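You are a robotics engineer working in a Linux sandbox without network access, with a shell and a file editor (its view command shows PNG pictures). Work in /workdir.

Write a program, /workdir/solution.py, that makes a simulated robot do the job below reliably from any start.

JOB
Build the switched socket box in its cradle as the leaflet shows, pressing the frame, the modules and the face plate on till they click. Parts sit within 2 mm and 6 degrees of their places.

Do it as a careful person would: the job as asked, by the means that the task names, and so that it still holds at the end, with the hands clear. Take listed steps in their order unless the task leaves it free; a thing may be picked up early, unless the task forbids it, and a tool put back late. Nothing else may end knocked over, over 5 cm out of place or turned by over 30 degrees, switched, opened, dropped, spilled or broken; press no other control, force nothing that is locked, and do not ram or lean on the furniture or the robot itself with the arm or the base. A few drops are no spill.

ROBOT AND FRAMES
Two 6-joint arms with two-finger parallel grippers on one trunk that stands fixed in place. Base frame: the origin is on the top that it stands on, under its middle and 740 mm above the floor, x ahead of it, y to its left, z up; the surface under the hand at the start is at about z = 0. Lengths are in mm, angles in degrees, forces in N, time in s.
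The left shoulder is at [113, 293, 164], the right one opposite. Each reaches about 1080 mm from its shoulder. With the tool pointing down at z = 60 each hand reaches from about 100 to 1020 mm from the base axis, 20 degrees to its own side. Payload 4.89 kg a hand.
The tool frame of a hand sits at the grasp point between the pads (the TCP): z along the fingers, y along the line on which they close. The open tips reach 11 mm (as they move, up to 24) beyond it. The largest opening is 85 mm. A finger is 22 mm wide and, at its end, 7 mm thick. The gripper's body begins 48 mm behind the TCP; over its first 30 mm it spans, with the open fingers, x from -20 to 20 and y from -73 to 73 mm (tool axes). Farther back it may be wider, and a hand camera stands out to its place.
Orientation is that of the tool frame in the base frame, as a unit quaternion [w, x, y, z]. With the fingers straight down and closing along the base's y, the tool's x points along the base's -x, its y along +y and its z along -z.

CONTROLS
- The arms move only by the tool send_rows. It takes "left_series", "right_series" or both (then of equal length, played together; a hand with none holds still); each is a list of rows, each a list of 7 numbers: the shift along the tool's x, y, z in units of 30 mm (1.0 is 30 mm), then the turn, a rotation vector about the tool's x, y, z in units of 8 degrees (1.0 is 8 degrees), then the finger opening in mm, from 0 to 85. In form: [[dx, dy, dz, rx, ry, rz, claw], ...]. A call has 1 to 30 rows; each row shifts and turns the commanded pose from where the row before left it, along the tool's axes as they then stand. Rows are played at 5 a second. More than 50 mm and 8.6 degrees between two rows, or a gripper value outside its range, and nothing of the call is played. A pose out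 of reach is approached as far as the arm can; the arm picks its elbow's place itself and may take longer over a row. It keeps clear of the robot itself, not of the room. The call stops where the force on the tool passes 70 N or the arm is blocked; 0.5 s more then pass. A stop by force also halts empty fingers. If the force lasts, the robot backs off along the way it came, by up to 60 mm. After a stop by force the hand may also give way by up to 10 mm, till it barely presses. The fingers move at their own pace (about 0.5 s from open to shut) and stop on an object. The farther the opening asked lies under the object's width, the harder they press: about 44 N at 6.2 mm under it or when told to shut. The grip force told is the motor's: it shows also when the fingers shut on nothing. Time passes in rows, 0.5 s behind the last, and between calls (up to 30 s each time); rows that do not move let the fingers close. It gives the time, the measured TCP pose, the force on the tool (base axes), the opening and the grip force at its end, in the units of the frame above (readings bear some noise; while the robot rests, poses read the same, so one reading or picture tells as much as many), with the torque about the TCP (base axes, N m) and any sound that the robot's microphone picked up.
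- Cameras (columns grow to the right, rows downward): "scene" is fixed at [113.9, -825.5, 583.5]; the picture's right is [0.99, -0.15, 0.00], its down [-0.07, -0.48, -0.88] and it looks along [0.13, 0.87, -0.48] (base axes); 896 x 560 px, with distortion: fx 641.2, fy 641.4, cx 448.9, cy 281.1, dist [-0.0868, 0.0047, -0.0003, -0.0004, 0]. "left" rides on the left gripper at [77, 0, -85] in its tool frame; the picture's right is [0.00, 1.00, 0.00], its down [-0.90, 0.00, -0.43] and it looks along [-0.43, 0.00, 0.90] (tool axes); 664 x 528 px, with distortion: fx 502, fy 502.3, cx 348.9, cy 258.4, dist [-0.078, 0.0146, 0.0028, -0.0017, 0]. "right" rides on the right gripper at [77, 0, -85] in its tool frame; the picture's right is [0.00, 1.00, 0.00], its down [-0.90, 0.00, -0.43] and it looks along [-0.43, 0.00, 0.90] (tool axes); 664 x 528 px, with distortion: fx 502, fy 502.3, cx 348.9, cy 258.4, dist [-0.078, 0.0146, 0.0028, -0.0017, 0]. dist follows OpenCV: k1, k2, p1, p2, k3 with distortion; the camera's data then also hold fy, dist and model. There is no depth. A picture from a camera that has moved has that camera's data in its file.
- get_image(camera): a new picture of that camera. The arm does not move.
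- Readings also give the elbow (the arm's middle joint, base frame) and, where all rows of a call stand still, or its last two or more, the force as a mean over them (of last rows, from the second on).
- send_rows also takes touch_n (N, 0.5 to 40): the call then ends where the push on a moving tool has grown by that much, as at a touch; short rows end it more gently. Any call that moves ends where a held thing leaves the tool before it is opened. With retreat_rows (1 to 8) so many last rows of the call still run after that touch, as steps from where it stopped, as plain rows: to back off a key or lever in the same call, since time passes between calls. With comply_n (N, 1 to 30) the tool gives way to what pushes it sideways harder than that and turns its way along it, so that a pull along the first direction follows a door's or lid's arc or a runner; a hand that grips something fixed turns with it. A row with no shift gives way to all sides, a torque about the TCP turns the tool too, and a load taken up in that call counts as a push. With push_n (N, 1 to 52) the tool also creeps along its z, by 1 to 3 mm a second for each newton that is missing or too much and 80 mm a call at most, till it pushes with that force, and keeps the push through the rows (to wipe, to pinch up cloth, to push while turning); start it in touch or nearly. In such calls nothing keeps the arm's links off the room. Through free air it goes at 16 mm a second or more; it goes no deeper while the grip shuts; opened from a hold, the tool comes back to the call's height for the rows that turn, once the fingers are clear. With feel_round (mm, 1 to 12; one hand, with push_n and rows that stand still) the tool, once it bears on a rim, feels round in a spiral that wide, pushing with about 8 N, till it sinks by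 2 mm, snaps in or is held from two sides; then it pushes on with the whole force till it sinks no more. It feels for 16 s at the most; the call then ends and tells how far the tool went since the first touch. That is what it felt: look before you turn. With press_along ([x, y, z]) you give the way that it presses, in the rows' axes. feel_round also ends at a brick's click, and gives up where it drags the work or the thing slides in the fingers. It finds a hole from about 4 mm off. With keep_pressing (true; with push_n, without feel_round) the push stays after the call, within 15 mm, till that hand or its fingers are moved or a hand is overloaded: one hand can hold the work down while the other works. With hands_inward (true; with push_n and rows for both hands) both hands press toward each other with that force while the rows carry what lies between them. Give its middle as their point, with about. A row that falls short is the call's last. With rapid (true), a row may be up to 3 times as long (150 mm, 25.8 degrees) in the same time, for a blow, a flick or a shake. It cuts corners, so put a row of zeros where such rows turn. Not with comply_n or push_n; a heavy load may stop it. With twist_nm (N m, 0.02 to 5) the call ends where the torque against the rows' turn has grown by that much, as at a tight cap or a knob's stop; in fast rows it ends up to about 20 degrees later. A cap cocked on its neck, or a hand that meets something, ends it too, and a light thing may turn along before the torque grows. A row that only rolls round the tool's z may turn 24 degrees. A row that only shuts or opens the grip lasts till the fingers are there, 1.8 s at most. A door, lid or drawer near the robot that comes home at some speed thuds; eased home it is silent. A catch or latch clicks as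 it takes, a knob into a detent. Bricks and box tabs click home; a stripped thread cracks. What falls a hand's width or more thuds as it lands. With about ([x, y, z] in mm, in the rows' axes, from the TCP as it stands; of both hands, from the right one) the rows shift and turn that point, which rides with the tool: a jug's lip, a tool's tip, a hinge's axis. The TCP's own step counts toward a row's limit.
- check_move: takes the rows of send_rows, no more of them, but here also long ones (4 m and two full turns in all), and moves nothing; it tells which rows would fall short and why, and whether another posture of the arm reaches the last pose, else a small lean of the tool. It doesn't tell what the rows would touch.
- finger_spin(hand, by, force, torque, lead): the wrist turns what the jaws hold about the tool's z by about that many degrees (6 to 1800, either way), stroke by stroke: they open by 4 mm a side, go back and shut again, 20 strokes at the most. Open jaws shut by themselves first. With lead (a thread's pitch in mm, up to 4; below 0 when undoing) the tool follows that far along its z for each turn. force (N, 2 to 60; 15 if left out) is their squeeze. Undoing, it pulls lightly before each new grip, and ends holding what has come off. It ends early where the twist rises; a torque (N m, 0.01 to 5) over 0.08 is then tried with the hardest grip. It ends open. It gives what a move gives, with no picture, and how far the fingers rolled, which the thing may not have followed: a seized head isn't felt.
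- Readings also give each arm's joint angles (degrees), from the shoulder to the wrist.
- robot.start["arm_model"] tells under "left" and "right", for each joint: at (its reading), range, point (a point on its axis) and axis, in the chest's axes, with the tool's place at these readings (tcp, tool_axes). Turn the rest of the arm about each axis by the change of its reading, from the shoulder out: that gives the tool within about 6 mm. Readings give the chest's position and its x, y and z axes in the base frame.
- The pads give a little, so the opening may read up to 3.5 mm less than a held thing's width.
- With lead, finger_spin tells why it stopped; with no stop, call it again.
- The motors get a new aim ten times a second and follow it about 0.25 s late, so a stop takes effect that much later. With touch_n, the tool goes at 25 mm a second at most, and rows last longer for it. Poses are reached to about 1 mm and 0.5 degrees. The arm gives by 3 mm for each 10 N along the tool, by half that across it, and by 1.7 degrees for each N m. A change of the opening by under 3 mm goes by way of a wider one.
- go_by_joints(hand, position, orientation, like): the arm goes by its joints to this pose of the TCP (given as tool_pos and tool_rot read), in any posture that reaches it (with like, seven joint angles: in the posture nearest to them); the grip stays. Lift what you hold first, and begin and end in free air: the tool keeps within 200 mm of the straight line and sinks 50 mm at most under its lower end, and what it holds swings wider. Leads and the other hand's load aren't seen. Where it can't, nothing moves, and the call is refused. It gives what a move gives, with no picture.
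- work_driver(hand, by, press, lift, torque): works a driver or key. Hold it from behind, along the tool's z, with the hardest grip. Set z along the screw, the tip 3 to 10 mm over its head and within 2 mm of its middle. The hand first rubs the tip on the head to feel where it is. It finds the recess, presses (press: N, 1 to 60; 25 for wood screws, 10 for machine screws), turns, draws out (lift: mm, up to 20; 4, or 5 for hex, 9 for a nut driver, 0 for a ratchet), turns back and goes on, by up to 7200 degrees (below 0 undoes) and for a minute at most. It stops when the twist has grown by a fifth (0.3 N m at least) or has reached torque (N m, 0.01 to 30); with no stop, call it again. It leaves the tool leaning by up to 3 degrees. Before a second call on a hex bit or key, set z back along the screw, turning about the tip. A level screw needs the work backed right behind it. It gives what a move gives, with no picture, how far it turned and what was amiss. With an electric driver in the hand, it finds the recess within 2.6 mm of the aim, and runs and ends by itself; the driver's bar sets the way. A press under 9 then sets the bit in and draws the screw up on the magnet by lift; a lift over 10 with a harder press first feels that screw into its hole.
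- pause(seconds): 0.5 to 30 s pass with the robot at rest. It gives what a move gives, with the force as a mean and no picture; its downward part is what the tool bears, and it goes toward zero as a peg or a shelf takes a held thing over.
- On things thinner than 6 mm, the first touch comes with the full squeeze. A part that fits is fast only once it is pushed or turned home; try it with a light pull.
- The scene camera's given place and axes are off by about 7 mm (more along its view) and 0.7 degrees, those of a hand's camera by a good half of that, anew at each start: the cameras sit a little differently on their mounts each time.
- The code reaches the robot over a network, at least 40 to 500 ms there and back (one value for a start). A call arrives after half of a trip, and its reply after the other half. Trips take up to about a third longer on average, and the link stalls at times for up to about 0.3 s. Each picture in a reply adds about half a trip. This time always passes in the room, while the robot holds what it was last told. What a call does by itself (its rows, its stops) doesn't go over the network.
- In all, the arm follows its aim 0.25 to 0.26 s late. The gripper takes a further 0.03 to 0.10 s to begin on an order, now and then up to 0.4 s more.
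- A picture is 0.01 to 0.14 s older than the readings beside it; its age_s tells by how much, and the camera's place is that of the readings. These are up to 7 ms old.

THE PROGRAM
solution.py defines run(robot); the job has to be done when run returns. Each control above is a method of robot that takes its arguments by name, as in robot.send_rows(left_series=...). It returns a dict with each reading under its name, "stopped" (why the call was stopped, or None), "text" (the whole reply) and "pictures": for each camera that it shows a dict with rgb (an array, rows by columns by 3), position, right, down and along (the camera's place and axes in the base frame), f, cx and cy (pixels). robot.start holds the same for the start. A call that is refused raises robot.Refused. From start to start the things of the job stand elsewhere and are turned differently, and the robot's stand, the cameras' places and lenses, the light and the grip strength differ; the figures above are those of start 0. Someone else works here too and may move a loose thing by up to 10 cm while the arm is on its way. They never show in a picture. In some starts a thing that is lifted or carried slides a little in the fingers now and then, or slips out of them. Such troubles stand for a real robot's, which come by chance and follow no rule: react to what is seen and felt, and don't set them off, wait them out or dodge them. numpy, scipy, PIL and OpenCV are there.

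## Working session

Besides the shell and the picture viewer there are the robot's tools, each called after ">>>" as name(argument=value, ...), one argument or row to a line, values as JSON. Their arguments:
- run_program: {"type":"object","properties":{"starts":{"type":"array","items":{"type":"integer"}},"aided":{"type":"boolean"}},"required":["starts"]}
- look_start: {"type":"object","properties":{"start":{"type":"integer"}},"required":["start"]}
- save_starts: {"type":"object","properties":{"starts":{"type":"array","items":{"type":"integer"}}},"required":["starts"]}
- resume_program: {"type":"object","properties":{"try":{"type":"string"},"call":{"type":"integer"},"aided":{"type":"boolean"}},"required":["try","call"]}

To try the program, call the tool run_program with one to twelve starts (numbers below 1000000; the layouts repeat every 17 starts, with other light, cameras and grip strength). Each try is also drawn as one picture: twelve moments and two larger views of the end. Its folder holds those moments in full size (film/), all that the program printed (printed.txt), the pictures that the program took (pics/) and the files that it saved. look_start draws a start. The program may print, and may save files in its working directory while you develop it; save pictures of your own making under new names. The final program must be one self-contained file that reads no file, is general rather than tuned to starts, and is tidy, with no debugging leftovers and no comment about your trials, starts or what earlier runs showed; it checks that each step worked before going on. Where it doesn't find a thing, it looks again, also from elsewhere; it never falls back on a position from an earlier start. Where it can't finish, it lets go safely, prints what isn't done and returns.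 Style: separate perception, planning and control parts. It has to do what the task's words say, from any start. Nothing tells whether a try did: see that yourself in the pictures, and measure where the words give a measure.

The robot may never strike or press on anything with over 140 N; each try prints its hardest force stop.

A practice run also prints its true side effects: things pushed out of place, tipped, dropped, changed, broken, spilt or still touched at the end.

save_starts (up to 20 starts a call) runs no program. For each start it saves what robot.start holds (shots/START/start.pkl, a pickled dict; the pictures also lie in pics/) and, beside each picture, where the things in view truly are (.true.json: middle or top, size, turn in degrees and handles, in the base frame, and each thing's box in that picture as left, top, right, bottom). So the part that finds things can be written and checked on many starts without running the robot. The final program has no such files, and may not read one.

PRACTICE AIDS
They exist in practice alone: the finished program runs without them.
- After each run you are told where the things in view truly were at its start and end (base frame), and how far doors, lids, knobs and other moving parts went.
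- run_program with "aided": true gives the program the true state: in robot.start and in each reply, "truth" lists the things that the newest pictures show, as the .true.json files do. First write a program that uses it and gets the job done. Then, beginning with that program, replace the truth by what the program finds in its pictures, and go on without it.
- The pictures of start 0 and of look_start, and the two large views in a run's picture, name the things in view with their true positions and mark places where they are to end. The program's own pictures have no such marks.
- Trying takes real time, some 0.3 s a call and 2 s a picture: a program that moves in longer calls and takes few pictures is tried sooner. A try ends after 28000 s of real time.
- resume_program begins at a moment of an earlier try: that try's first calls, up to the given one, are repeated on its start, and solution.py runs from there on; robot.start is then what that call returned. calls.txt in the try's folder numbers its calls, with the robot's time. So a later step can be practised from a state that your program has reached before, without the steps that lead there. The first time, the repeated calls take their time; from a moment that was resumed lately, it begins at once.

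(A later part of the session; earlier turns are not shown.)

>>> run_program(
  starts=[136,137,138,139,141,143,144,145,149,150,151,152],
  aided=true,
)

```text
start 136: the program ran to its end; ended at 1124 s after 465 calls; force stops 0; side effects: none; picture: runs/021_start136/film.png
truly, at the start (base frame, mm): green terminal block middle [108.0, 264.0, 8.0], turned -95.0 degrees; black cord entry middle [322.0, 173.0, 18.0], turned -129.0 degrees; black cord entry middle [453.0, 136.0, 9.0], turned -30.0 degrees; grey mounting frame middle [355.0, 265.0, 23.0], turned -90.0 degrees; outlet module middle [141.0, 143.0, 14.0], turned -153.0 degrees; red switch module middle [359.0, -88.0, 24.0], turned -9.0 degrees; red switch module middle [187.0, 182.0, 10.0], turned -56.0 degrees; outlet module middle [424.0, -44.0, 23.0], turned 52.0 degrees; face plate middle [313.0, -287.0, 8.0], turned 7.0 degrees; socket leaflet middle [600.0, 70.0, 133.0], turned -86.0 degrees; red connector middle [540.0, 530.0, 7.0], turned -179.0 degrees; red lead plug middle [543.0, 570.0, 8.0], turned -178.0 degrees; red lead middle [387.0, 551.0, 3.0]; yellow connector middle [520.0, 605.0, 7.0], turned 172.0 degrees; yellow lead plug middle [523.0, 645.0, 8.0], turned 180.0 degrees; yellow lead middle [367.0, 625.0, 3.0]
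truly, at the end (base frame, mm): green terminal block middle [286.0, 74.0, 20.0], turned 90.0 degrees; black cord entry middle [285.0, 109.0, 16.0], turned 0.0 degrees; black cord entry middle [256.0, 102.0, 30.0], turned 91.0 degrees; grey mounting frame middle [355.0, 265.0, 23.0], turned -90.0 degrees; outlet module middle [141.0, 143.0, 14.0], turned -153.0 degrees; red switch module middle [359.0, -88.0, 24.0], turned -8.0 degrees; red switch module middle [187.0, 182.0, 10.0], turned -56.0 degrees; outlet module middle [424.0, -44.0, 23.0], turned 52.0 degrees; face plate middle [313.0, -287.0, 8.0], turned 7.0 degrees; socket back shell middle [285.0, 75.0, 27.0], turned -90.0 degrees; socket work board middle [330.0, 75.0, 10.0], turned -90.0 degrees; blue lead middle [387.0, -400.0, 3.0]
Setback: the terminal block no longer lies where it was seen.
Setback: the terminal block has slipped out of the fingers.
Setback: the cord entry has slipped out of the fingers.
Setback: the cord entry does not come to stand upright.
Setback: the cord entry does not come to stand upright.
Setback: the cord entry has slipped out of the fingers.
Setback: there is no way to take hold of the cord entry.
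Setback: there is no way to take hold of the cord entry.
Setback: there is no way to take hold of the cord entry.
Setback: there is no way to take hold of the cord entry.
Not fitted: cord entry, frame, switch, switch, outlet, outlet, face plate.

start 137: the program ran to its end; ended at 519 s after 219 calls; force stops 0; side effects: none; picture: runs/021_start137/film.png
truly, at the start (base frame, mm): green terminal block middle [281.0, 332.0, 8.0], turned -19.0 degrees; black cord entry middle [159.0, 228.0, 4.0], turned 95.0 degrees; black cord entry middle [289.0, -41.0, 18.0], turned -141.0 degrees; grey mounting frame middle [305.0, 215.0, 23.0], turned -90.0 degrees; outlet module middle [379.0, 73.0, 23.0], turned 68.0 degrees; red switch module middle [384.0, -294.0, 15.0], turned 93.0 degrees; outlet module middle [368.0, -36.0, 23.0], turned -177.0 degrees; face plate middle [343.0, -173.0, 17.0], turned -68.0 degrees; socket leaflet middle [537.0, -38.0, 133.0], turned -90.0 degrees; blue lead plug middle [493.0, -430.0, 8.0], turned 179.0 degrees; blue connector middle [490.0, -470.0, 7.0], turned 180.0 degrees; green lead plug middle [473.0, -510.0, 8.0], turned 180.0 degrees; blue lead middle [337.0, -450.0, 3.0]; red connector middle [490.0, 480.0, 7.0], turned -179.0 degrees; socket work board middle [280.0, 25.0, 10.0], turned -90.0 degrees; green connector middle [470.0, -550.0, 7.0], turned 169.0 degrees
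truly, at the end (base frame, mm): green terminal block middle [226.0, 51.0, 20.0], turned -150.0 degrees; black cord entry middle [159.0, 228.0, 4.0], turned 95.0 degrees; black cord entry middle [289.0, -41.0, 18.0], turned -141.0 degrees; grey mounting frame middle [300.0, 216.0, 23.0], turned -96.0 degrees; outlet module middle [379.0, 73.0, 23.0], turned 68.0 degrees; red switch module middle [384.0, -294.0, 15.0], turned 93.0 degrees; red switch module middle [194.0, -322.0, 15.0], turned -151.0 degrees; outlet module middle [368.0, -36.0, 23.0], turned -177.0 degrees; face plate middle [343.0, -173.0, 17.0], turned -68.0 degrees; socket back shell middle [235.0, 25.0, 27.0], turned -90.0 degrees; socket work board middle [280.0, 25.0, 10.0], turned -90.0 degrees; socket leaflet middle [537.0, -38.0, 133.0], turned -90.0 degrees
Setback: the fingers met something at the terminal block.
Setback: the terminal block has slipped out of the fingers.
Setback: the fingers met something at the terminal block.
Setback: the terminal block has slipped out of the fingers.
Setback: the terminal block does not come to stand upright.
Not fitted: terminal block, cord entry, cord entry, frame, switch, switch, outlet, outlet, face plate.

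start 138: the program ran to its end; ended at 1732 s after 920 calls; force stops 0; side effects: none; picture: runs/021_start138/film.png
truly, at the start (base frame, mm): green terminal block middle [365.0, 289.0, 8.0], turned 4.0 degrees; black cord entry middle [368.0, -154.0, 18.0], turned -170.0 degrees; black cord entry middle [189.0, 169.0, 9.0], turned -126.0 degrees; grey mounting frame middle [355.0, 165.0, 23.0], turned -90.0 degrees; outlet module middle [141.0, -261.0, 14.0], turned 39.0 degrees; red switch module middle [263.0, -399.0, 15.0], turned -63.0 degrees; red switch module middle [195.0, 37.0, 15.0], turned 8.0 degrees; outlet module middle [410.0, -72.0, 23.0], turned 23.0 degrees; face plate middle [355.0, -287.0, 17.0], turned -90.0 degrees; socket leaflet middle [606.0, 36.0, 133.0], turned -86.0 degrees; red connector middle [540.0, 430.0, 7.0], turned -179.0 degrees; socket work board middle [330.0, -25.0, 10.0], turned -90.0 degrees; blue lead plug middle [543.0, -480.0, 8.0], turned 179.0 degrees; red lead plug middle [543.0, 470.0, 8.0], turned -178.0 degrees; socket back shell middle [285.0, -25.0, 27.0], turned -90.0 degrees; red lead middle [387.0, 451.0, 3.0]
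truly, at the end (base frame, mm): green terminal block middle [272.0, -24.0, 21.0], turned 89.0 degrees; black cord entry middle [260.0, 4.0, 30.0], turned -91.0 degrees; black cord entry middle [269.0, -59.0, 22.0], turned 91.0 degrees; grey mounting frame middle [355.0, 165.0, 23.0], turned -90.0 degrees; outlet module middle [141.0, -261.0, 14.0], turned 39.0 degrees; red switch module middle [263.0, -399.0, 15.0], turned -63.0 degrees; red switch module middle [195.0, 37.0, 15.0], turned 8.0 degrees; outlet module middle [410.0, -72.0, 23.0], turned 23.0 degrees; face plate middle [355.0, -287.0, 17.0], turned -90.0 degrees; blue lead middle [387.0, -500.0, 3.0]; socket back shell middle [288.0, -25.0, 32.0], turned -91.0 degrees; socket work board middle [330.0, -25.0, 10.0], turned -90.0 degrees; blue lead plug middle [543.0, -480.0, 8.0], turned 179.0 degrees; green lead middle [367.0, -580.0, 3.0]; blue connector middle [540.0, -520.0, 7.0], turned 180.0 degrees; green lead plug middle [523.0, -560.0, 8.0], turned 180.0 degrees
Setback: the terminal block has slipped out of the fingers.
Setback: no terminal block is to be found.
Setback: no terminal block is to be found.
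Setback: the terminal block no longer lies where it was seen.
Setback: the cord entry has slipped out of the fingers.
Setback: the cord entry has slipped out of the fingers.
Setback: the cord entry does not come to stand upright.
Setback: the box no longer stands where it was.
Setback: the back shell is not to be seen.
Setback: the back shell is not to be seen.
Not fitted: cord entry, frame, switch, switch, outlet, outlet, face plate.

start 139: the program ran to its end; ended at 1222 s after 590 calls; force stops 0; side effects: none; picture: runs/021_start139/film.png
truly, at the start (base frame, mm): green terminal block middle [191.0, -159.0, 8.0], turned 47.0 degrees; black cord entry middle [359.0, -37.0, 18.0], turned -82.0 degrees; black cord entry middle [191.0, 94.0, 9.0], turned -73.0 degrees; grey mounting frame middle [355.0, 115.0, 23.0], turned -90.0 degrees; outlet module middle [207.0, -320.0, 14.0], turned 5.0 degrees; red switch module middle [423.0, -50.0, 24.0], turned 121.0 degrees; red switch module middle [325.0, -169.0, 24.0], turned -163.0 degrees; outlet module middle [432.0, -161.0, 23.0], turned 48.0 degrees; face plate middle [415.0, -262.0, 17.0], turned 92.0 degrees; blue lead middle [387.0, -550.0, 3.0]; green lead middle [367.0, -630.0, 3.0]; blue lead plug middle [543.0, -530.0, 8.0], turned 179.0 degrees; green lead plug middle [523.0, -610.0, 8.0], turned 180.0 degrees; blue connector middle [540.0, -570.0, 7.0], turned 180.0 degrees; green connector middle [520.0, -650.0, 7.0], turned 169.0 degrees; socket leaflet middle [595.0, -42.0, 133.0], turned -89.0 degrees
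truly, at the end (base frame, mm): green terminal block middle [288.0, -75.0, 20.0], turned 90.0 degrees; black cord entry middle [257.0, -47.0, 30.0], turned -90.0 degrees; black cord entry middle [257.0, -102.0, 30.0], turned -90.0 degrees; grey mounting frame middle [355.0, 115.0, 23.0], turned -90.0 degrees; outlet module middle [207.0, -320.0, 14.0], turned 5.0 degrees; red switch module middle [423.0, -50.0, 24.0], turned 121.0 degrees; red switch module middle [325.0, -169.0, 24.0], turned -163.0 degrees; outlet module middle [432.0, -161.0, 23.0], turned 48.0 degrees; face plate middle [415.0, -262.0, 17.0], turned 92.0 degrees; socket back shell middle [285.0, -74.0, 27.0], turned -90.0 degrees; socket work board middle [330.0, -75.0, 10.0], turned -90.0 degrees; folded blue t-shirt middle [107.0, -820.0, 31.0], turned -89.0 degrees; folded blue t-shirt middle [110.0, -816.0, 10.0], turned -91.0 degrees
Setback: the terminal block has slipped out of the fingers.
Setback: the terminal block does not come to stand upright.
Setback: the terminal block does not come to stand upright.
Setback: the cord entry has slipped out of the fingers.
Setback: the cord entry has slipped out of the fingers.
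Not fitted: frame, switch, switch, outlet, outlet, face plate.

start 141: the program ran to its end; ended at 956 s after 427 calls; force stops 0; side effects: none; picture: runs/021_start141/film.png
truly, at the start (base frame, mm): green terminal block middle [344.0, 123.0, 17.0], turned 76.0 degrees; black cord entry middle [393.0, 9.0, 18.0], turned -67.0 degrees; black cord entry middle [164.0, 76.0, 9.0], turned 119.0 degrees; grey mounting frame middle [355.0, 265.0, 23.0], turned -90.0 degrees; outlet module middle [206.0, -114.0, 14.0], turned 45.0 degrees; red switch module middle [332.0, -110.0, 24.0], turned -19.0 degrees; red switch module middle [394.0, 149.0, 24.0], turned -173.0 degrees; outlet module middle [145.0, -73.0, 14.0], turned -11.0 degrees; face plate middle [211.0, -297.0, 8.0], turned -123.0 degrees; blue lead plug middle [543.0, -380.0, 8.0], turned 179.0 degrees; blue connector middle [540.0, -420.0, 7.0], turned 180.0 degrees; green lead plug middle [523.0, -460.0, 8.0], turned 180.0 degrees; blue lead middle [387.0, -400.0, 3.0]; green connector middle [520.0, -500.0, 7.0], turned 169.0 degrees; socket leaflet middle [602.0, 17.0, 133.0], turned -89.0 degrees; green lead middle [367.0, -480.0, 3.0]
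truly, at the end (base frame, mm): green terminal block middle [286.0, 74.0, 20.0], turned 90.0 degrees; black cord entry middle [255.0, 46.0, 30.0], turned 90.0 degrees; black cord entry middle [256.0, 103.0, 30.0], turned 91.0 degrees; grey mounting frame middle [355.0, 265.0, 23.0], turned -90.0 degrees; outlet module middle [206.0, -114.0, 14.0], turned 45.0 degrees; red switch module middle [332.0, -110.0, 24.0], turned -19.0 degrees; red switch module middle [394.0, 149.0, 24.0], turned -173.0 degrees; outlet module middle [145.0, -73.0, 14.0], turned -11.0 degrees; face plate middle [211.0, -297.0, 8.0], turned -123.0 degrees; socket back shell middle [284.0, 74.0, 27.0], turned -90.0 degrees; socket work board middle [330.0, 75.0, 10.0], turned -90.0 degrees
Setback: the terminal block has slipped out of the fingers.
Setback: the cord entry has slipped out of the fingers.
Setback: the cord entry does not lie as it was seen.
Setback: the cord entry has slipped out of the fingers.
Setback: the cord entry has slipped out of the fingers.
Setback: the cord entry no longer lies where it was seen.
Not fitted: frame, switch, switch, outlet, outlet, face plate.

start 143: the program ran to its end; ended at 763 s after 305 calls; force stops 0; side effects: none; picture: runs/021_start143/film.png
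truly, at the start (base frame, mm): green terminal block middle [207.0, 17.0, 8.0], turned -79.0 degrees; black cord entry middle [126.0, 213.0, 9.0], turned 101.0 degrees; black cord entry middle [152.0, 172.0, 9.0], turned -133.0 degrees; grey mounting frame middle [355.0, 265.0, 23.0], turned -90.0 degrees; outlet module middle [425.0, -134.0, 23.0], turned -179.0 degrees; red switch module middle [304.0, -201.0, 24.0], turned 166.0 degrees; red switch module middle [431.0, -25.0, 24.0], turned 179.0 degrees; outlet module middle [132.0, -103.0, 14.0], turned 139.0 degrees; face plate middle [410.0, 66.0, 17.0], turned -34.0 degrees; socket leaflet middle [609.0, 86.0, 133.0], turned -92.0 degrees; red connector middle [540.0, 530.0, 7.0], turned -179.0 degrees; red lead plug middle [543.0, 570.0, 8.0], turned -178.0 degrees; red lead middle [387.0, 551.0, 3.0]; yellow connector middle [520.0, 605.0, 7.0], turned 172.0 degrees; blue lead plug middle [543.0, -380.0, 8.0], turned 179.0 degrees; socket work board middle [330.0, 75.0, 10.0], turned -90.0 degrees
truly, at the end (base frame, mm): green terminal block middle [287.0, 75.0, 20.0], turned -90.0 degrees; black cord entry middle [256.0, 102.0, 30.0], turned 90.0 degrees; black cord entry middle [303.0, 70.0, 21.0], turned -90.0 degrees; grey mounting frame middle [355.0, 265.0, 23.0], turned -90.0 degrees; outlet module middle [425.0, -134.0, 23.0], turned -179.0 degrees; red switch module middle [304.0, -201.0, 24.0], turned 166.0 degrees; red switch module middle [431.0, -25.0, 24.0], turned 179.0 degrees; outlet module middle [132.0, -103.0, 14.0], turned 139.0 degrees; face plate middle [410.0, 66.0, 17.0], turned -34.0 degrees; socket back shell middle [285.0, 75.0, 27.0], turned -90.0 degrees; socket work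 board middle [330.0, 75.0, 10.0], turned -90.0 degrees; blue lead middle [387.0, -400.0, 3.0]
Setback: the terminal block has slipped out of the fingers.
Setback: the cord entry has slipped out of the fingers.
Setback: the cord entry has slipped out of the fingers.
Setback: there is no way to take hold of the cord entry.
Setback: there is no way to take hold of the cord entry.
Setback: there is no way to take hold of the cord entry.
Setback: there is no way to take hold of the cord entry.
Not fitted: cord entry, frame, switch, switch, outlet, outlet, face plate.

start 144: the program ran to its end; ended at 1374 s after 539 calls; force stops 0; side effects: none; picture: runs/021_start144/film.png
truly, at the start (base frame, mm): green terminal block middle [449.0, 60.0, 8.0], turned -92.0 degrees; black cord entry middle [226.0, -56.0, 18.0], turned 25.0 degrees; grey mounting frame middle [355.0, 165.0, 23.0], turned -90.0 degrees; outlet module middle [465.0, -6.0, 14.0], turned -96.0 degrees; red switch module middle [393.0, 26.0, 24.0], turned 134.0 degrees; red switch module middle [348.0, -343.0, 15.0], turned -135.0 degrees; outlet module middle [422.0, -240.0, 23.0], turned -150.0 degrees; face plate middle [420.0, -139.0, 17.0], turned -16.0 degrees; socket leaflet middle [618.0, -3.0, 133.0], turned -90.0 degrees; blue lead plug middle [543.0, -480.0, 8.0], turned 179.0 degrees; blue connector middle [540.0, -520.0, 7.0], turned 180.0 degrees; green lead plug middle [523.0, -560.0, 8.0], turned 180.0 degrees; green connector middle [520.0, -600.0, 7.0], turned 169.0 degrees; socket work board middle [330.0, -25.0, 10.0], turned -90.0 degrees; red connector middle [540.0, 430.0, 7.0], turned -179.0 degrees; blue lead middle [387.0, -500.0, 3.0]
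truly, at the end (base frame, mm): green terminal block middle [286.0, -24.0, 20.0], turned -90.0 degrees; black cord entry middle [256.0, 3.0, 30.0], turned 90.0 degrees; black cord entry middle [255.0, -52.0, 30.0], turned 90.0 degrees; grey mounting frame middle [355.0, 165.0, 23.0], turned -90.0 degrees; outlet module middle [465.0, -6.0, 14.0], turned -96.0 degrees; red switch module middle [393.0, 26.0, 24.0], turned 134.0 degrees; red switch module middle [348.0, -343.0, 15.0], turned -135.0 degrees; outlet module middle [422.0, -240.0, 23.0], turned -150.0 degrees; face plate middle [420.0, -139.0, 17.0], turned -16.0 degrees; socket back shell middle [284.0, -24.0, 27.0], turned -90.0 degrees; socket work board middle [330.0, -25.0, 10.0], turned -90.0 degrees
Setback: the terminal block has slipped out of the fingers.
Setback: the terminal block does not come to stand upright.
Setback: the cord entry has slipped out of the fingers.
Setback: there is no way to take hold of the cord entry.
Setback: the cord entry does not come to stand upright.
Setback: the cord entry does not lie as it was seen.
Setback: the cord entry has slipped out of the fingers.
Not fitted: frame, switch, switch, outlet, outlet, face plate.

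start 145: the program ran to its end; ended at 1033 s after 342 calls; force stops 0; side effects: none; picture: runs/021_start145/film.png
truly, at the start (base frame, mm): green terminal block middle [202.0, -134.0, 8.0], turned 159.0 degrees; black cord entry middle [407.0, 49.0, 18.0], turned 15.0 degrees; black cord entry middle [332.0, 287.0, 9.0], turned 132.0 degrees; grey mounting frame middle [355.0, 165.0, 23.0], turned -90.0 degrees; outlet module middle [192.0, 185.0, 10.0], turned 136.0 degrees; red switch module middle [344.0, -341.0, 15.0], turned -175.0 degrees; red switch module middle [239.0, -338.0, 15.0], turned -31.0 degrees; outlet module middle [189.0, -274.0, 14.0], turned 161.0 degrees; face plate middle [400.0, -241.0, 17.0], turned -152.0 degrees; socket leaflet middle [605.0, 37.0, 133.0], turned -88.0 degrees; blue lead plug middle [543.0, -480.0, 8.0], turned 179.0 degrees; blue connector middle [540.0, -520.0, 7.0], turned 180.0 degrees; green lead plug middle [523.0, -560.0, 8.0], turned 180.0 degrees; green connector middle [520.0, -600.0, 7.0], turned 169.0 degrees; black lead plug middle [583.0, -665.0, 8.0], turned 180.0 degrees; socket work board middle [330.0, -25.0, 10.0], turned -90.0 degrees
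truly, at the end (base frame, mm): green terminal block middle [284.0, 5.0, 19.0], turned 25.0 degrees; black cord entry middle [407.0, 49.0, 18.0], turned 15.0 degrees; black cord entry middle [332.0, 287.0, 9.0], turned 132.0 degrees; grey mounting frame middle [355.0, 165.0, 23.0], turned -90.0 degrees; outlet module middle [192.0, 185.0, 10.0], turned 136.0 degrees; red switch module middle [344.0, -341.0, 15.0], turned -175.0 degrees; red switch module middle [239.0, -338.0, 15.0], turned -31.0 degrees; outlet module middle [189.0, -274.0, 14.0], turned 161.0 degrees; face plate middle [400.0, -241.0, 17.0], turned -152.0 degrees; socket back shell middle [286.0, -26.0, 27.0], turned -90.0 degrees; socket work board middle [330.0, -25.0, 10.0], turned -90.0 degrees; folded blue t-shirt middle [107.0, -770.0, 31.0], turned -89.0 degrees; folded blue t-shirt middle [110.0, -766.0, 10.0], turned -91.0 degrees; socket leaflet middle [605.0, 37.0, 133.0], turned -88.0 degrees
Setback: the terminal block has slipped out of the fingers.
Setback: the terminal block does not come to stand upright.
Setback: the terminal block does not come to stand upright.
Setback: the terminal block does not come to stand upright.
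Setback: the terminal block does not come to stand upright.
Not fitted: terminal block, cord entry, cord entry, frame, switch, switch, outlet, outlet, face plate.

start 149: the program ran to its end; ended at 1006 s after 333 calls; force stops 0; side effects: none; picture: runs/021_start149/film.png
truly, at the start (base frame, mm): green terminal block middle [369.0, 4.0, 17.0], turned -103.0 degrees; black cord entry middle [184.0, -53.0, 9.0], turned 153.0 degrees; grey mounting frame middle [355.0, 115.0, 23.0], turned -90.0 degrees; outlet module middle [430.0, -296.0, 23.0], turned 123.0 degrees; red switch module middle [174.0, -291.0, 15.0], turned -75.0 degrees; red switch module middle [318.0, -393.0, 15.0], turned 134.0 degrees; outlet module middle [111.0, -107.0, 14.0], turned 53.0 degrees; face plate middle [393.0, -153.0, 17.0], turned 102.0 degrees; socket leaflet middle [607.0, -41.0, 133.0], turned -89.0 degrees; blue lead middle [387.0, -550.0, 3.0]; socket work board middle [330.0, -75.0, 10.0], turned -90.0 degrees; green lead middle [367.0, -630.0, 3.0]; socket back shell middle [285.0, -75.0, 27.0], turned -90.0 degrees; blue lead plug middle [543.0, -530.0, 8.0], turned 179.0 degrees; green lead plug middle [523.0, -610.0, 8.0], turned 180.0 degrees; blue connector middle [540.0, -570.0, 7.0], turned 180.0 degrees
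truly, at the end (base frame, mm): green terminal block middle [289.0, -106.0, 20.0], turned 157.0 degrees; black cord entry middle [306.0, 235.0, 9.0], turned -17.0 degrees; black cord entry middle [184.0, -53.0, 9.0], turned 153.0 degrees; grey mounting frame middle [355.0, 115.0, 23.0], turned -90.0 degrees; outlet module middle [430.0, -296.0, 23.0], turned 123.0 degrees; red switch module middle [174.0, -291.0, 15.0], turned -75.0 degrees; red switch module middle [318.0, -393.0, 15.0], turned 134.0 degrees; outlet module middle [111.0, -107.0, 14.0], turned 53.0 degrees; face plate middle [393.0, -153.0, 17.0], turned 102.0 degrees; socket back shell middle [286.0, -74.0, 27.0], turned -90.0 degrees; socket work board middle [330.0, -75.0, 10.0], turned -90.0 degrees; socket leaflet middle [607.0, -41.0, 133.0], turned -89.0 degrees
Setback: the terminal block has slipped out of the fingers.
Setback: the terminal block does not come to stand upright.
Setback: the terminal block does not come to stand upright.
Setback: the terminal block does not come to stand upright.
Setback: the terminal block does not come to stand upright.
Not fitted: terminal block, cord entry, cord entry, frame, switch, switch, outlet, outlet, face plate.

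start 150: the program ran to its end; ended at 938 s after 437 calls; force stops 0; side effects: none; picture: runs/021_start150/film.png
truly, at the start (base frame, mm): green terminal block middle [324.0, -218.0, 17.0], turned -11.0 degrees; black cord entry middle [193.0, 250.0, 9.0], turned -139.0 degrees; black cord entry middle [205.0, 336.0, 9.0], turned -7.0 degrees; grey mounting frame middle [355.0, 165.0, 23.0], turned -90.0 degrees; outlet module middle [206.0, -320.0, 14.0], turned 138.0 degrees; red switch module middle [197.0, -190.0, 15.0], turned -134.0 degrees; red switch module middle [374.0, -153.0, 24.0], turned -88.0 degrees; outlet module middle [313.0, -293.0, 23.0], turned 132.0 degrees; face plate middle [386.0, -298.0, 17.0], turned 90.0 degrees; socket leaflet middle [607.0, -66.0, 133.0], turned -94.0 degrees; blue lead plug middle [543.0, -480.0, 8.0], turned 179.0 degrees; blue connector middle [540.0, -520.0, 7.0], turned 180.0 degrees; green lead plug middle [523.0, -560.0, 8.0], turned 180.0 degrees; blue lead middle [387.0, -500.0, 3.0]; socket work board middle [330.0, -25.0, 10.0], turned -90.0 degrees; green connector middle [520.0, -600.0, 7.0], turned 169.0 degrees
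truly, at the end (base frame, mm): green terminal block middle [287.0, -25.0, 20.0], turned 90.0 degrees; black cord entry middle [255.0, 3.0, 30.0], turned -90.0 degrees; black cord entry middle [274.0, 7.0, 21.0], turned -143.0 degrees; grey mounting frame middle [355.0, 165.0, 23.0], turned -90.0 degrees; outlet module middle [206.0, -320.0, 14.0], turned 138.0 degrees; red switch module middle [197.0, -190.0, 15.0], turned -134.0 degrees; red switch module middle [374.0, -153.0, 24.0], turned -88.0 degrees; outlet module middle [313.0, -293.0, 23.0], turned 132.0 degrees; face plate middle [386.0, -298.0, 17.0], turned 90.0 degrees; socket back shell middle [285.0, -25.0, 27.0], turned -90.0 degrees; socket work board middle [330.0, -25.0, 10.0], turned -90.0 degrees; socket leaflet middle [607.0, -66.0, 133.0], turned -94.0 degrees
Setback: the terminal block has slipped out of the fingers.
Setback: the cord entry has slipped out of the fingers.
Setback: the cord entry has slipped out of the fingers.
Setback: there is no way to take hold of the cord entry.
Setback: the fingers met something at the cord entry.
Setback: there is no way to take hold of the cord entry.
Setback: no cord entry is to be found.
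Not fitted: cord entry, frame, switch, switch, outlet, outlet, face plate.

start 151: the program ran to its end; ended at 558 s after 230 calls; force stops 0; side effects: none; picture: runs/021_start151/film.png
truly, at the start (base frame, mm): green terminal block middle [247.0, 226.0, 17.0], turned -179.0 degrees; black cord entry middle [99.0, 132.0, 9.0], turned 87.0 degrees; black cord entry middle [376.0, 164.0, 18.0], turned -28.0 degrees; grey mounting frame middle [305.0, 215.0, 23.0], turned -90.0 degrees; outlet module middle [400.0, 41.0, 18.0], turned -104.0 degrees; red switch module middle [75.0, -127.0, 15.0], turned 47.0 degrees; red switch module middle [311.0, 55.0, 24.0], turned 95.0 degrees; outlet module middle [228.0, -367.0, 14.0], turned 60.0 degrees; face plate middle [374.0, -63.0, 17.0], turned -112.0 degrees; socket leaflet middle [564.0, 143.0, 133.0], turned -89.0 degrees; red connector middle [490.0, 480.0, 7.0], turned -179.0 degrees; red lead plug middle [493.0, 520.0, 8.0], turned -178.0 degrees; yellow connector middle [470.0, 555.0, 7.0], turned 172.0 degrees; yellow lead plug middle [473.0, 595.0, 8.0], turned 180.0 degrees; socket work board middle [280.0, 25.0, 10.0], turned -90.0 degrees; socket back shell middle [235.0, 25.0, 27.0], turned -90.0 degrees
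truly, at the end (base frame, mm): green terminal block middle [236.0, 24.0, 20.0], turned 90.0 degrees; black cord entry middle [205.0, 52.0, 30.0], turned 90.0 degrees; black cord entry middle [253.0, 10.0, 20.0], turned 90.0 degrees; grey mounting frame middle [306.0, 215.0, 23.0], turned -91.0 degrees; outlet module middle [401.0, 40.0, 18.0], turned -105.0 degrees; red switch module middle [75.0, -127.0, 15.0], turned 47.0 degrees; red switch module middle [311.0, 55.0, 24.0], turned 95.0 degrees; outlet module middle [228.0, -367.0, 14.0], turned 60.0 degrees; face plate middle [374.0, -63.0, 17.0], turned -112.0 degrees; socket back shell middle [235.0, 25.0, 27.0], turned -90.0 degrees; socket work board middle [280.0, 25.0, 10.0], turned -90.0 degrees
Setback: the terminal block has slipped out of the fingers.
Setback: the cord entry has slipped out of the fingers.
Setback: the cord entry no longer lies where it was seen.
Setback: there is no way to take hold of the cord entry.
Setback: there is no way to take hold of the cord entry.
Setback: there is no way to take hold of the cord entry.
Setback: there is no way to take hold of the cord entry.
Setback: there is no way to take hold of the cord entry.
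Setback: there is no way to take hold of the cord entry.
Not fitted: cord entry, frame, switch, switch, outlet, outlet, face plate.

start 152: the program ran to its end; ended at 863 s after 431 calls; force stops 0; side effects: none; picture: runs/021_start152/film.png
truly, at the start (base frame, mm): green terminal block middle [137.0, -214.0, 8.0], turned -160.0 degrees; black cord entry middle [282.0, 154.0, 18.0], turned 158.0 degrees; black cord entry middle [139.0, -130.0, 9.0], turned -4.0 degrees; grey mounting frame middle [305.0, 65.0, 23.0], turned -90.0 degrees; outlet module middle [372.0, -220.0, 23.0], turned -65.0 degrees; red switch module middle [329.0, -46.0, 24.0], turned -26.0 degrees; red switch module middle [339.0, -141.0, 24.0], turned -112.0 degrees; outlet module middle [404.0, -142.0, 14.0], turned -151.0 degrees; face plate middle [346.0, -408.0, 16.0], turned -59.0 degrees; socket leaflet middle [564.0, -126.0, 133.0], turned -91.0 degrees; socket work board middle [280.0, -125.0, 10.0], turned -90.0 degrees; socket back shell middle [235.0, -125.0, 27.0], turned -90.0 degrees; blue lead plug middle [493.0, -580.0, 8.0], turned 179.0 degrees; blue connector middle [490.0, -620.0, 7.0], turned 180.0 degrees; blue lead middle [337.0, -600.0, 3.0]; green lead plug middle [473.0, -660.0, 8.0], turned 180.0 degrees
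truly, at the end (base frame, mm): green terminal block middle [236.0, -126.0, 20.0], turned -90.0 degrees; black cord entry middle [206.0, -98.0, 30.0], turned -90.0 degrees; black cord entry middle [206.0, -153.0, 30.0], turned -90.0 degrees; grey mounting frame middle [305.0, 65.0, 23.0], turned -90.0 degrees; outlet module middle [372.0, -220.0, 23.0], turned -65.0 degrees; red switch module middle [329.0, -46.0, 24.0], turned -26.0 degrees; red switch module middle [339.0, -141.0, 24.0], turned -112.0 degrees; outlet module middle [404.0, -142.0, 14.0], turned -151.0 degrees; face plate middle [346.0, -408.0, 16.0], turned -59.0 degrees; folded blue t-shirt middle [57.0, -870.0, 31.0], turned -89.0 degrees; socket back shell middle [235.0, -125.0, 27.0], turned -90.0 degrees; folded blue t-shirt middle [60.0, -866.0, 10.0], turned -91.0 degrees; socket work board middle [280.0, -125.0, 10.0], turned -90.0 degrees; red lead middle [337.0, 351.0, 3.0]
Setback: the terminal block no longer lies where it was seen.
Setback: the terminal block has slipped out of the fingers.
Setback: the cord entry has slipped out of the fingers.
Setback: the cord entry has slipped out of the fingers.
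Setback: there is no way to take hold of the cord entry.
Setback: there is no way to take hold of the cord entry.
Not fitted: frame, switch, switch, outlet, outlet, face plate.
```

```bash
cd /workdir/dev; cat L; for s in 145 149 137; do echo == $s; grep -n -E "DROP|slide|slid |SETBACK|examined|picked|!|lay_down" ../runs/021_start$s/log.txt | cut -c1-210 | sed -n 1,32p; done
```

```text
#!/bin/bash
# L run from to  (call numbers)
awk -v a=${2:-0} -v b=${3:-99999} '$1>=a && $1<=b' /workdir/runs/*$1/log.txt | sed 's/the force on the tool changed by as much as was asked; the *c*//; s/stopped in row/row/; s/ hand):/)/; s/  */ /g; s/terminal block/term/g; s/cord entry/entry/g; s/z\[-*0. -*0. -*1.\] //g; s/TRUE err/T/' | cut -c1-${W:-175}
== 145
23:  53    75      examined [V50 V53] <terminal block [ 202. -134.    8.] t0 c0.70 e0.62 s1.0 I>h68.5 TRUE  err[ 0.3 -0.1  0.2] yaw159 tilt0
30:  82   130     picked True left 33.9
31:  85   138  DROP 0 [ -9.1 -17.5  61. ]
32:  87   141  SETBACK Setback('the terminal block has slipped out of the fingers')
37:  99   152      examined [V96 V99] <terminal block [283.  11.  20.] t90 c0.61 e0.47 s1.0 I>h34.8 TRUE  err[ 0.1 -0.   0.7] yaw-9 tilt90
38:  99   152   slide <terminal block [283.  11.  20.] t90 c0.61 e0.47 s1.0 I> [P[283.5   9.2  50.8] z[ 0.  0. -1.] h-90.0 P[280.8   6.7  50.8] z[ 0.  0. -1.] h-97.5 P[278.1   6.7  50.8] z[ 0.  0. -1.] h-105.0 
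39: 104   189       ! stopped in row 6 (left hand): the force on the tool changed by as much as was asked; the c [] [283.9, 8.8, 49.9] [0.2, -0.3, -0.6] 0.0
40: 106   193     slid True 6 [-31.1  -6.6  10.6] h-3
42: 112   197      examined [V109 V112] <terminal block [279.   8.  19.] t90 c0.39 e0.45 s1.0 I>h-164.8 TRUE  err[ 0.2 -0.1 -0. ] yaw-26 tilt90
43: 112   197   slide <terminal block [279.   8.  19.] t90 c0.39 e0.45 s1.0 I> [P[278.7   7.8  50.1] z[ 0.  0. -1.] h-120.0 P[278.7   7.7  50.1] z[ 0.  0. -1.] h-112.5 P[278.7   7.6  50.1] z[ 0.  0. -1.] h-105.
44: 117   235       ! stopped in row 5 (left hand): the force on the tool changed by as much as was asked; the c [] [278.9, 8.2, 49.8] [0.3, 0.2, 0.4] 0.0
45: 119   238     slid True 7 [-25.5   2.    9.9] h-120
47: 125   242      examined [V122 V125] <cord entry [261.  24.  16.] t90 c0.36 e0.23 s0.8>h120.7 TRUE green terminal block!! err[-25.1  22.2  -2.6] yaw0 tilt90 <terminal block [286.   2.  19.] t91 c0.53 e0.52 s
48: 125   242   slide <terminal block [286.   2.  19.] t91 c0.53 e0.52 s1.0 I> [P[286.5   2.8  50.1] z[ 0.  0. -1.] h180.0 P[284.    2.8  50.1] z[ 0.  0. -1.] h-172.5 P[281.4   2.8  50.1] z[ 0.  0. -1.] h-165.0
49: 129   278       ! stopped in row 5 (left hand): the force on the tool changed by as much as was asked; the c [] [286.4, 2.3, 49.8] [-0.5, -0.3, 0.7] 0.0
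50: 131   281     slid True 4 [-25.   -1.1   9.8] h76
52: 137   285      examined [V134 V137] <cord entry [261.  24.  16.] t90 c0.36 e0.23 s0.8>h120.7 TRUE green terminal block!! err[-23.1  21.2  -2.6] yaw9 tilt90 <terminal block [284.   3.  19.] t90 c0.57 e0.59 s
53: 137   285   slide <terminal block [284.   3.  19.] t90 c0.57 e0.59 s1.0 I> [P[284.1   3.5  49.8] z[ 0.  0. -1.] h180.0 P[281.5   3.5  49.8] z[ 0.  0. -1.] h-172.5 P[284.    1.1  49.8] z[ 0.  0. -1.] h-165.0
54: 141   321       ! stopped in row 5 (left hand): the force on the tool changed by as much as was asked; the c [] [284.2, 3.0, 49.8] [0.3, 0.2, 1.3] 0.2
55: 143   324     slid True 3 [-25.7  -1.    9.6] h76
57: 149   328      examined [V146 V149] <cord entry [261.  24.  16.] t90 c0.36 e0.23 s0.8>h120.7 TRUE green terminal block!! err[-21.1  21.2  -2.6] yaw15 tilt90 <terminal block [283.   3.  18.] t90 c0.61 e0.61 
58: 149   328   slide <terminal block [283.   3.  18.] t90 c0.61 e0.61 s1.0 I> [P[282.9   3.7  49.6] z[ 0.  0. -1.] h180.0 P[282.8   6.2  49.6] z[ 0.  0. -1.] h-172.5 P[282.8   6.2  49.6] z[ 0.  0. -1.] h-165.0
59: 153   364       ! stopped in row 5 (left hand): the force on the tool changed by as much as was asked; the c [] [283.5, 3.7, 49.8] [-0.3, -0.1, 0.1] 0.1
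60: 155   367     slid True 4 [-28.3   0.4   9.4] h95
61: 155   367  SETBACK Setback('the terminal block does not come to stand upright')
64: 161   371      examined [V158 V161] <cord entry [261.  24.  16.] t90 c0.36 e0.23 s0.8>h120.7 TRUE green terminal block!! err[-22.1  19.2  -2.6] yaw26 tilt90 <terminal block [283.   5.  19.] t90 c0.60 e0.58 
65: 161   371   slide <terminal block [283.   5.  19.] t90 c0.60 e0.58 s1.0 I> [P[283.6   5.4  49.8] z[ 0.  0. -1.] h180.0 P[286.    2.9  49.8] z[ 0.  0. -1.] h-172.5]
66: 165   407       ! stopped in row 5 (left hand): the force on the tool changed by as much as was asked; the c [] [283.6, 5.1, 49.9] [0.4, 0.6, 0.8] 0.0
67: 167   410     slid True 2 [-27.5   1.1   9.6] h87
69: 173   414      examined [V170 V173] <cord entry [261.  24.  16.] t90 c0.36 e0.23 s0.8>h120.7 TRUE green terminal block!! err[-22.1  19.2  -2.6] yaw26 tilt90 <terminal block [283.   5.  19.] t91 c0.54 e0.54 
70: 173   414   slide <terminal block [283.   5.  19.] t91 c0.54 e0.54 s1.0 I> [P[283.    5.3  50.6] z[ 0.  0. -1.] h180.0 P[285.5   2.8  50.6] z[ 0.  0. -1.] h-172.5]
71: 177   451       ! stopped in row 6 (left hand): the force on the tool changed by as much as was asked; the c [] [282.7, 5.4, 49.7] [0.0, -0.7, 1.6] 0.1
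== 149
24:  53    74      examined [V50 V53] <terminal block [369.   4.  17.] t0 c0.63 e0.80 s1.0 I>h166.7 TRUE  err[-0.2  0.1  0.2] yaw-103 tilt0
28:  63    93     picked True right 34.1
29:  65    96  DROP 0 [ 22.5 -23.3  59.2]
30:  67    99  SETBACK Setback('the terminal block has slipped out of the fingers')
34:  76   112      examined [V73 V76] <terminal block [ 290. -105.   20.] t0 c0.56 e0.71 s1.0 I>h108.6 TRUE  err[-0.5  0.3  0.1] yaw-161 tilt0
35:  76   112   slide <terminal block [ 290. -105.   20.] t0 c0.56 e0.71 s1.0 I> [P[ 290.3 -104.3   51.7] z[ 0.  0. -1.] h180.0 P[ 287.8 -104.3   51.7] z[ 0.  0. -1.] h180.0 P[ 285.3 -104.3   51.7] z[ 0.  0. -1
36:  81   150       ! stopped in row 6 (right hand): the force on the tool changed by as much as was asked; the  [] [290.2, -104.2, 50.8] [-0.9, -0.3, 0.7] 0.1
37:  83   153     slid True 4 [27.4 -1.8 11.1] h116
39:  89   157      examined [V86 V89] <terminal block [ 285. -105.   20.] t0 c0.58 e0.71 s1.0 I>h107.3 TRUE  err[ 0.3 -0.3  0.3] yaw-162 tilt0
40:  89   157   slide <terminal block [ 285. -105.   20.] t0 c0.58 e0.71 s1.0 I> [P[ 285.2 -104.9   51.9] z[ 0.  0. -1.] h180.0 P[ 282.7 -102.4   51.9] z[ 0. -0. -1.] h172.5 P[280.2 -99.9  51.9] z[ 0.  0. -1.] 
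41:  93   193       ! stopped in row 6 (right hand): the force on the tool changed by as much as was asked; the  [] [286.3, -104.8, 50.8] [-0.6, 0.0, 0.4] 0.0
42:  95   196     slid True 4 [23.  -4.5 11.3] h107
44: 101   200      examined [V98 V101] <terminal block [ 283. -104.   20.] t0 c0.56 e0.71 s1.0 I>h101.3 TRUE  err[0.4 0.4 0.1] yaw-168 tilt0
45: 101   200   slide <terminal block [ 283. -104.   20.] t0 c0.56 e0.71 s1.0 I> [P[ 283.2 -103.2   51.6] z[ 0.  0. -1.] h180.0 P[ 280.7 -100.7   51.6] z[ 0.  0. -1.] h-172.5 P[280.7 -98.2  51.6] z[ 0.  0. -1.]
46: 105   237       ! stopped in row 6 (right hand): the force on the tool changed by as much as was asked; the  [] [283.8, -103.6, 50.7] [0.0, 0.5, 2.1] 0.1
47: 107   240     slid True 3 [23.8 -3.9 11.1] h109
49: 113   244      examined [V110 V113] <terminal block [ 283. -103.   20.] t0 c0.58 e0.73 s1.0 I>h100.1 TRUE  err[-0.2  0.6 -0.1] yaw-170 tilt0
50: 113   244   slide <terminal block [ 283. -103.   20.] t0 c0.58 e0.73 s1.0 I> [P[ 282.7 -103.    51.5] z[ 0.  0. -1.] h180.0 P[ 280.2 -100.5   51.5] z[ 0.  0. -1.] h-172.5 P[280.2 -98.   51.5] z[ 0.  0. -1.]
51: 118   282       ! stopped in row 6 (right hand): the force on the tool changed by as much as was asked; the  [] [283.7, -103.0, 50.9] [-0.1, -0.2, 0.6] 0.0
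52: 120   285     slid True 3 [23.6 -4.5 10.9] h108
54: 126   289      examined [V123 V126] <terminal block [ 282. -104.   20.] t0 c0.57 e0.71 s1.0 I>h100.0 TRUE  err[ 0.4  0.3 -0. ] yaw-170 tilt0
55: 126   289   slide <terminal block [ 282. -104.   20.] t0 c0.57 e0.71 s1.0 I> [P[ 282.2 -103.3   51.5] z[ 0.  0. -1.] h180.0 P[ 282.3 -100.8   51.5] z[ 0. -0. -1.] h172.5 P[282.2 -98.3  51.5] z[ 0.  0. -1.] 
56: 130   326       ! stopped in row 6 (right hand): the force on the tool changed by as much as was asked; the  [] [282.6, -103.2, 50.8] [-0.1, 0.8, 0.7] 0.1
57: 132   328     slid True 4 [21.4 -2.4 11. ] h100
58: 132   328  SETBACK Setback('the terminal block does not come to stand upright')
61: 138   333      examined [V135 V138] <terminal block [ 281. -102.   20.] t0 c0.60 e0.72 s1.0 I>h94.0 TRUE  err[-0.3 -0.1  0.1] yaw-176 tilt0
62: 138   333   slide <terminal block [ 281. -102.   20.] t0 c0.60 e0.72 s1.0 I> [P[ 280.6 -101.7   51.7] z[ 0.  0. -1.] h180.0 P[ 283.2 -101.7   51.7] z[ 0. -0. -1.] h172.5 P[ 285.7 -101.7   51.7] z[ 0. -0. -1
63: 142   369       ! stopped in row 6 (right hand): the force on the tool changed by as much as was asked; the  [] [280.7, -101.8, 50.9] [0.5, 0.2, 0.6] 0.0
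64: 144   372     slid True 4 [24.8  3.4 11.1] h71
66: 150   377      examined [V147 V150] <terminal block [ 285. -102.   20.] t0 c0.58 e0.74 s1.0 I>h81.6 TRUE  err[-0.1  0.2 -0.1] yaw172 tilt0
67: 150   377   slide <terminal block [ 285. -102.   20.] t0 c0.58 e0.74 s1.0 I> [P[ 284.9 -101.4   51.5] z[ 0.  0. -1.] h180.0 P[287.4 -98.9  51.5] z[ 0. -0. -1.] h172.5]
68: 154   414       ! stopped in row 4 (right hand): the force on the tool changed by as much as was asked; the  [] [285.3, -100.7, 50.8] [-0.1, -0.3, 0.2] 0.0
== 137
23:  52    82      examined [V49 V52] <terminal block [281. 332.   7.] t180 c0.70 e0.72 s1.0 I>h71.3 TRUE  err[ 0.1  0.3 -1.1] yaw-19 tilt180
26:  56    95       ! stopped in row 6 (right hand): the force on the tool changed by as much as was asked; the  [] [275.2, 310.1, 29.6] [0.7, -0.3, -0.1] 48.0
27:  56    95  SETBACK Setback('the fingers met something at the terminal block')
30:  63   104      examined [V60 V63] <terminal block [281. 332.   7.] t180 c0.71 e0.69 s1.0 I>h71.1 TRUE  err[ 0.2  0.4 -1.3] yaw-19 tilt180
34:  73   124     picked True right 33.9
35:  73   124   lay_down P[ 7.6 -0.1  7.1] z[-1.  0. -0.] h-45.5
36:  75   130        ! stopped in row 20 (right hand): the held thing left the tool; the commanded pose is now th [] [217.0, 168.1, 101.4] [0.0, 0.0, -0.2] 22.3
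37:  75   130  SETBACK Setback('the terminal block has slipped out of the fingers')
41:  85   147      examined [V82 V85] <terminal block [241. 263.  16.] t180 c0.69 e0.71 s1.0 I>h124.9 TRUE  err[ 0.2 -0.3 -0.7] yaw34 tilt180
44:  90   162       ! stopped in row 7 (right hand): the force on the tool changed by as much as was asked; the  [] [250.7, 249.7, 39.0] [-2.6, -0.2, 0.5] 40.8
45:  90   162  SETBACK Setback('the fingers met something at the terminal block')
48:  97   170      examined [V94 V97] <terminal block [241. 263.  16.] t180 c0.65 e0.76 s1.0 I>h124.8 TRUE  err[ 0.3 -0.2 -1. ] yaw34 tilt180
52: 106   188     picked True right 33.8
53: 106   188   lay_down P[ 7.6 -0.1  7.1] z[-1.  0. -0.] h-45.5
55: 111   199       ! stopped in row 10 (right hand): the force on the tool changed by as much as was asked; the [] [209.4, 158.7, 32.9] [-0.2, 0.4, 1.0] 33.8
58: 119   210      examined [V116 V119] <terminal block [233. 151.  16.] t90 c0.64 e0.73 s1.0 I>h-50.9 TRUE  err[ 0.7  0.5 -0.2] yaw70 tilt90
62: 128   232     picked True right 34.0
63: 128   232   lay_down P[ 0.   0.  -0.2] z[0. 0. 1.] h0.0
65: 132   241       ! stopped in row 7 (right hand): the force on the tool changed by as much as was asked; the  [] [212.4, 156.6, 36.6] [-0.2, 0.1, 0.5] 34.0
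68: 140   251      examined [V137 V140] <terminal block [230. 150.  17.] t0 c0.65 e0.81 s1.0 I>h160.4 TRUE  err[-0.   0.5 -0.1] yaw70 tilt0
72: 148   270     picked True right 34.3
73: 150   274  DROP 0 [-27.1 -24.7  59.9]
74: 152   277  SETBACK Setback('the terminal block has slipped out of the fingers')
78: 161   289      examined [V158 V161] <cord entry [252.  78.  23.] t90 c0.27 e0.37 s0.8>h-119.0 TRUE green terminal block!! err[26.1 25.3  2.1] yaw-148 tilt160 <terminal block [226.  54.  21.] t171 c0.64 e0.7
79: 161   289   slide <terminal block [226.  54.  21.] t171 c0.64 e0.72 s0.9 I> [P[226.7  53.   53.3] z[ 0.  0. -1.] h180.0 P[226.6  52.9  53.3] z[ 0. -0. -1.] h172.5 P[226.5  52.8  53.3] z[ 0. -0. -1.] h165.0 
80: 165   327       ! stopped in row 6 (right hand): the force on the tool changed by as much as was asked; the  [] [226.6, 52.8, 53.9] [0.4, -0.6, 0.5] 0.3
81: 167   330     slid True 7 [-30.9  -9.4  11.9] h77
83: 173   336      examined [V170 V173] <cord entry [252.  78.  23.] t90 c0.27 e0.37 s0.8>h-119.0 TRUE green terminal block!! err[26.1 22.3  3.1] yaw-169 tilt180 <terminal block [226.  56.  19.] t180 c0.56 e0.7
84: 173   336   slide <terminal block [226.  56.  19.] t180 c0.56 e0.72 s0.9 I> [P[225.9  55.8  50.3] z[ 0.  0. -1.] h180.0 P[225.9  55.7  50.3] z[ 0.  0. -1.] h-172.5 P[225.9  53.2  50.3] z[ 0.  0. -1.] h-165.
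85: 177   372       ! stopped in row 5 (right hand): the force on the tool changed by as much as was asked; the  [] [225.3, 55.9, 50.8] [-0.3, -0.5, -0.5] 0.0
86: 179   375     slid True 4 [-25.6  -8.9   9.7] h124
88: 185   381      examined [V182 V185] <cord entry [252.  78.  23.] t90 c0.27 e0.37 s0.8>h-119.0 TRUE green terminal block!! err[26.1 27.3  3.1] yaw-151 tilt180 <cord entry [213.  83.  16.] t90 c0.60 e0.18 s0.
```

```bash
cd /workdir/dev; for s in 138; do echo == $s; grep -n -E "DROP|slid |SETBACK|examined|picked|pick |!|lay_down|state" ../runs/021_start$s/log.txt | sed 's/the force on the tool changed by as much as was asked; the *c*//; s/stopped in row/row/; s/  */ /g; s/terminal block/term/g; s/cord entry/entry/g'| cut -c1-200 | tail -48; done
```

```text
== 138
164: 656 1176 ! row 3 (right hand): [] [266.8, -53.4, 59.2] [0.5, 0.8, 2.1] 0.1
165: 658 1179 slid True 3 [ 21.7 -12.7 12. ] h120
167: 664 1184 examined [V661 V664] <entry [270. -45. 21.] t0 c0.66 e0.44 s0.8 I>h121.9 TRUE err[ 0.9 -1.6 0.1] yaw122 tilt180
168: 664 1184 pick <entry [270. -45. 21.] t0 c0.66 e0.44 s0.8 I> G(w8 g13 a-1 [-12. 0. 40.] rest[0. 0. 1.])
171: 672 1221 picked True right 8.3
172: 672 1221 lay_down P[0. 0. 0.] z[0. 0. 1.] h0.0
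174: 676 1228 ! row 10 (right hand): [] [355.6, -41.1, 48.6] [-0.3, 0.8, -0.4] 8.3
177: 684 1236 examined [V681 V684] <entry [ 368. -154. 17.] t0 c0.69 e0.85 s1.0 I>h10.2 TRUE err[ 0.2 0.4 -0.7] yaw-170 tilt0
178: 684 1236 pick <entry [ 368. -154. 17.] t0 c0.69 e0.85 s1.0 I> G(w9 g23 a0 [-0. 0. 33.])
181: 693 1251 picked True right 9.0
188: 703 1265 ! row 13 (right hand): [] [255.5, 3.4, 54.3] [-0.7, -0.3, 1.0] 8.6
193: 711 1273 state 1 [V708 V711] SEATED <entry [256. 4. 30.] t1 c0.42 e0.74 s0.9> <entry [256. 4. 30.] t1 c0.42 e0.74 s0.9> [-0.2 0.1 0. 1.5 -0.1 0.1]
196: 717 1279 examined [V714 V717] <entry [348. -28. 17.] t0 c0.71 e0.68 s1.0 I>h119.3 TRUE err[ 0. -0.6 -0.6] yaw119 tilt180
197: 717 1279 pick <entry [348. -28. 17.] t0 c0.71 e0.68 s1.0 I> G(w9 g23 a0 [ 0. -0. 33.])
200: 725 1292 picked True right 9.1
201: 727 1294 DROP 2 [42.4 17.5 49.2]
202: 729 1297 SETBACK Setback('the entry has slipped out of the fingers')
206: 738 1308 examined [V735 V738]
209: 747 1327 examined [V744 V747] <entry [301. -67. 21.] t0 c0.71 e0.64 s1.0 I>h96.0 TRUE err[ 0.4 0.2 -0.4] yaw96 tilt180
211: 751 1365 ! row 5 (right hand): [] [297.4, -58.3, 53.4] [-0.2, 0.3, -0.2] 0.0
212: 753 1369 slid True 8 [34.7 4.4 11.5] h96
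214: 759 1375 examined [V756 V759] <entry [304. -63. 21.] t0 c0.76 e0.69 s1.0 I>h109.6 TRUE err[-0.4 0.3 -0. ] yaw109 tilt180
216: 763 1414 ! row 5 (right hand): [] [297.6, -58.7, 53.4] [-0.5, 0.2, -0.6] 0.1
217: 765 1417 slid True 5 [33.1 9.1 11.9] h110
219: 771 1424 examined [V768 V771] <entry [303. -62. 21.] t1 c0.64 e0.63 s0.9 I>h108.0 TRUE err[ 0.4 -0.3 -0.1] yaw108 tilt180
221: 775 1460 ! row 6 (right hand): [] [296.6, -58.5, 53.5] [-1.0, -0.1, 0.9] 0.0
222: 777 1464 slid True 7 [35.1 3.9 11.9] h93
224: 783 1470 examined [V780 V783] <entry [303. -62. 21.] t0 c0.78 e0.67 s1.0 I>h104.3 TRUE err[ 0. -0.4 -0.5] yaw104 tilt180
226: 787 1508 ! row 6 (right hand): [] [296.5, -57.9, 53.5] [0.1, -0.3, 0.2] 0.1
227: 789 1511 slid True 7 [35.3 3.5 11.5] h89
229: 795 1517 examined [V792 V795]
232: 807 1540 examined [V804 V807]
235: 816 1554 examined [V813 V816]
238: 828 1581 examined [V825 V828] <entry [297. -60. 25.] t140 c0.75 e0.60 s1.0 I>h106.3 TRUE err[-0.1 -0.2 -0.1] yaw106 tilt140
239: 828 1581 pick <entry [297. -60. 25.] t140 c0.75 e0.60 s1.0 I> G(w8 g13 a1 [ 0. 0. -18.] rest[ 0. 0. -1.])
242: 837 1620 picked True right 8.9
243: 837 1620 lay_down P[ 0. 0. 17.8] z[ 0. -0. -1.] h0.0
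245: 841 1627 ! row 10 (right hand): [] [351.0, -28.9, 45.3] [-0.1, -0.5, 1.6] 8.9
247: 843 1630 SETBACK Setback('the entry does not come to stand upright')
250: 849 1635 examined [V846 V849] <entry [350. -29. 18.] t0 c0.75 e0.75 s1.0 I>h100.6 TRUE err[-0.2 0.3 -0.3] yaw101 tilt180
251: 849 1635 pick <entry [350. -29. 18.] t0 c0.75 e0.75 s1.0 I> G(w9 g23 a0 [ 0. -0. 33.])
254: 856 1648 picked True right 8.9
261: 864 1658 ! row 4 (right hand): [] [256.7, -52.4, 73.0] [0.3, 0.7, 0.7] 8.9
265: 867 1661 ! row 4 (right hand): [] [256.9, -52.7, 72.9] [-1.3, -0.2, 0.7] 8.9
267: 868 1680 ! row 5 (right hand): it sank and bears again, or is held from two sides; the com [] [258.4, -54.7, 55.3] [0.6, 0.3, 0.8] 8.9
273: 876 1687 SETBACK Setback('the box no longer stands where it was')
276: 897 1708 SETBACK Setback('the back shell is not to be seen')
279: 918 1729 SETBACK Setback('the back shell is not to be seen')
```

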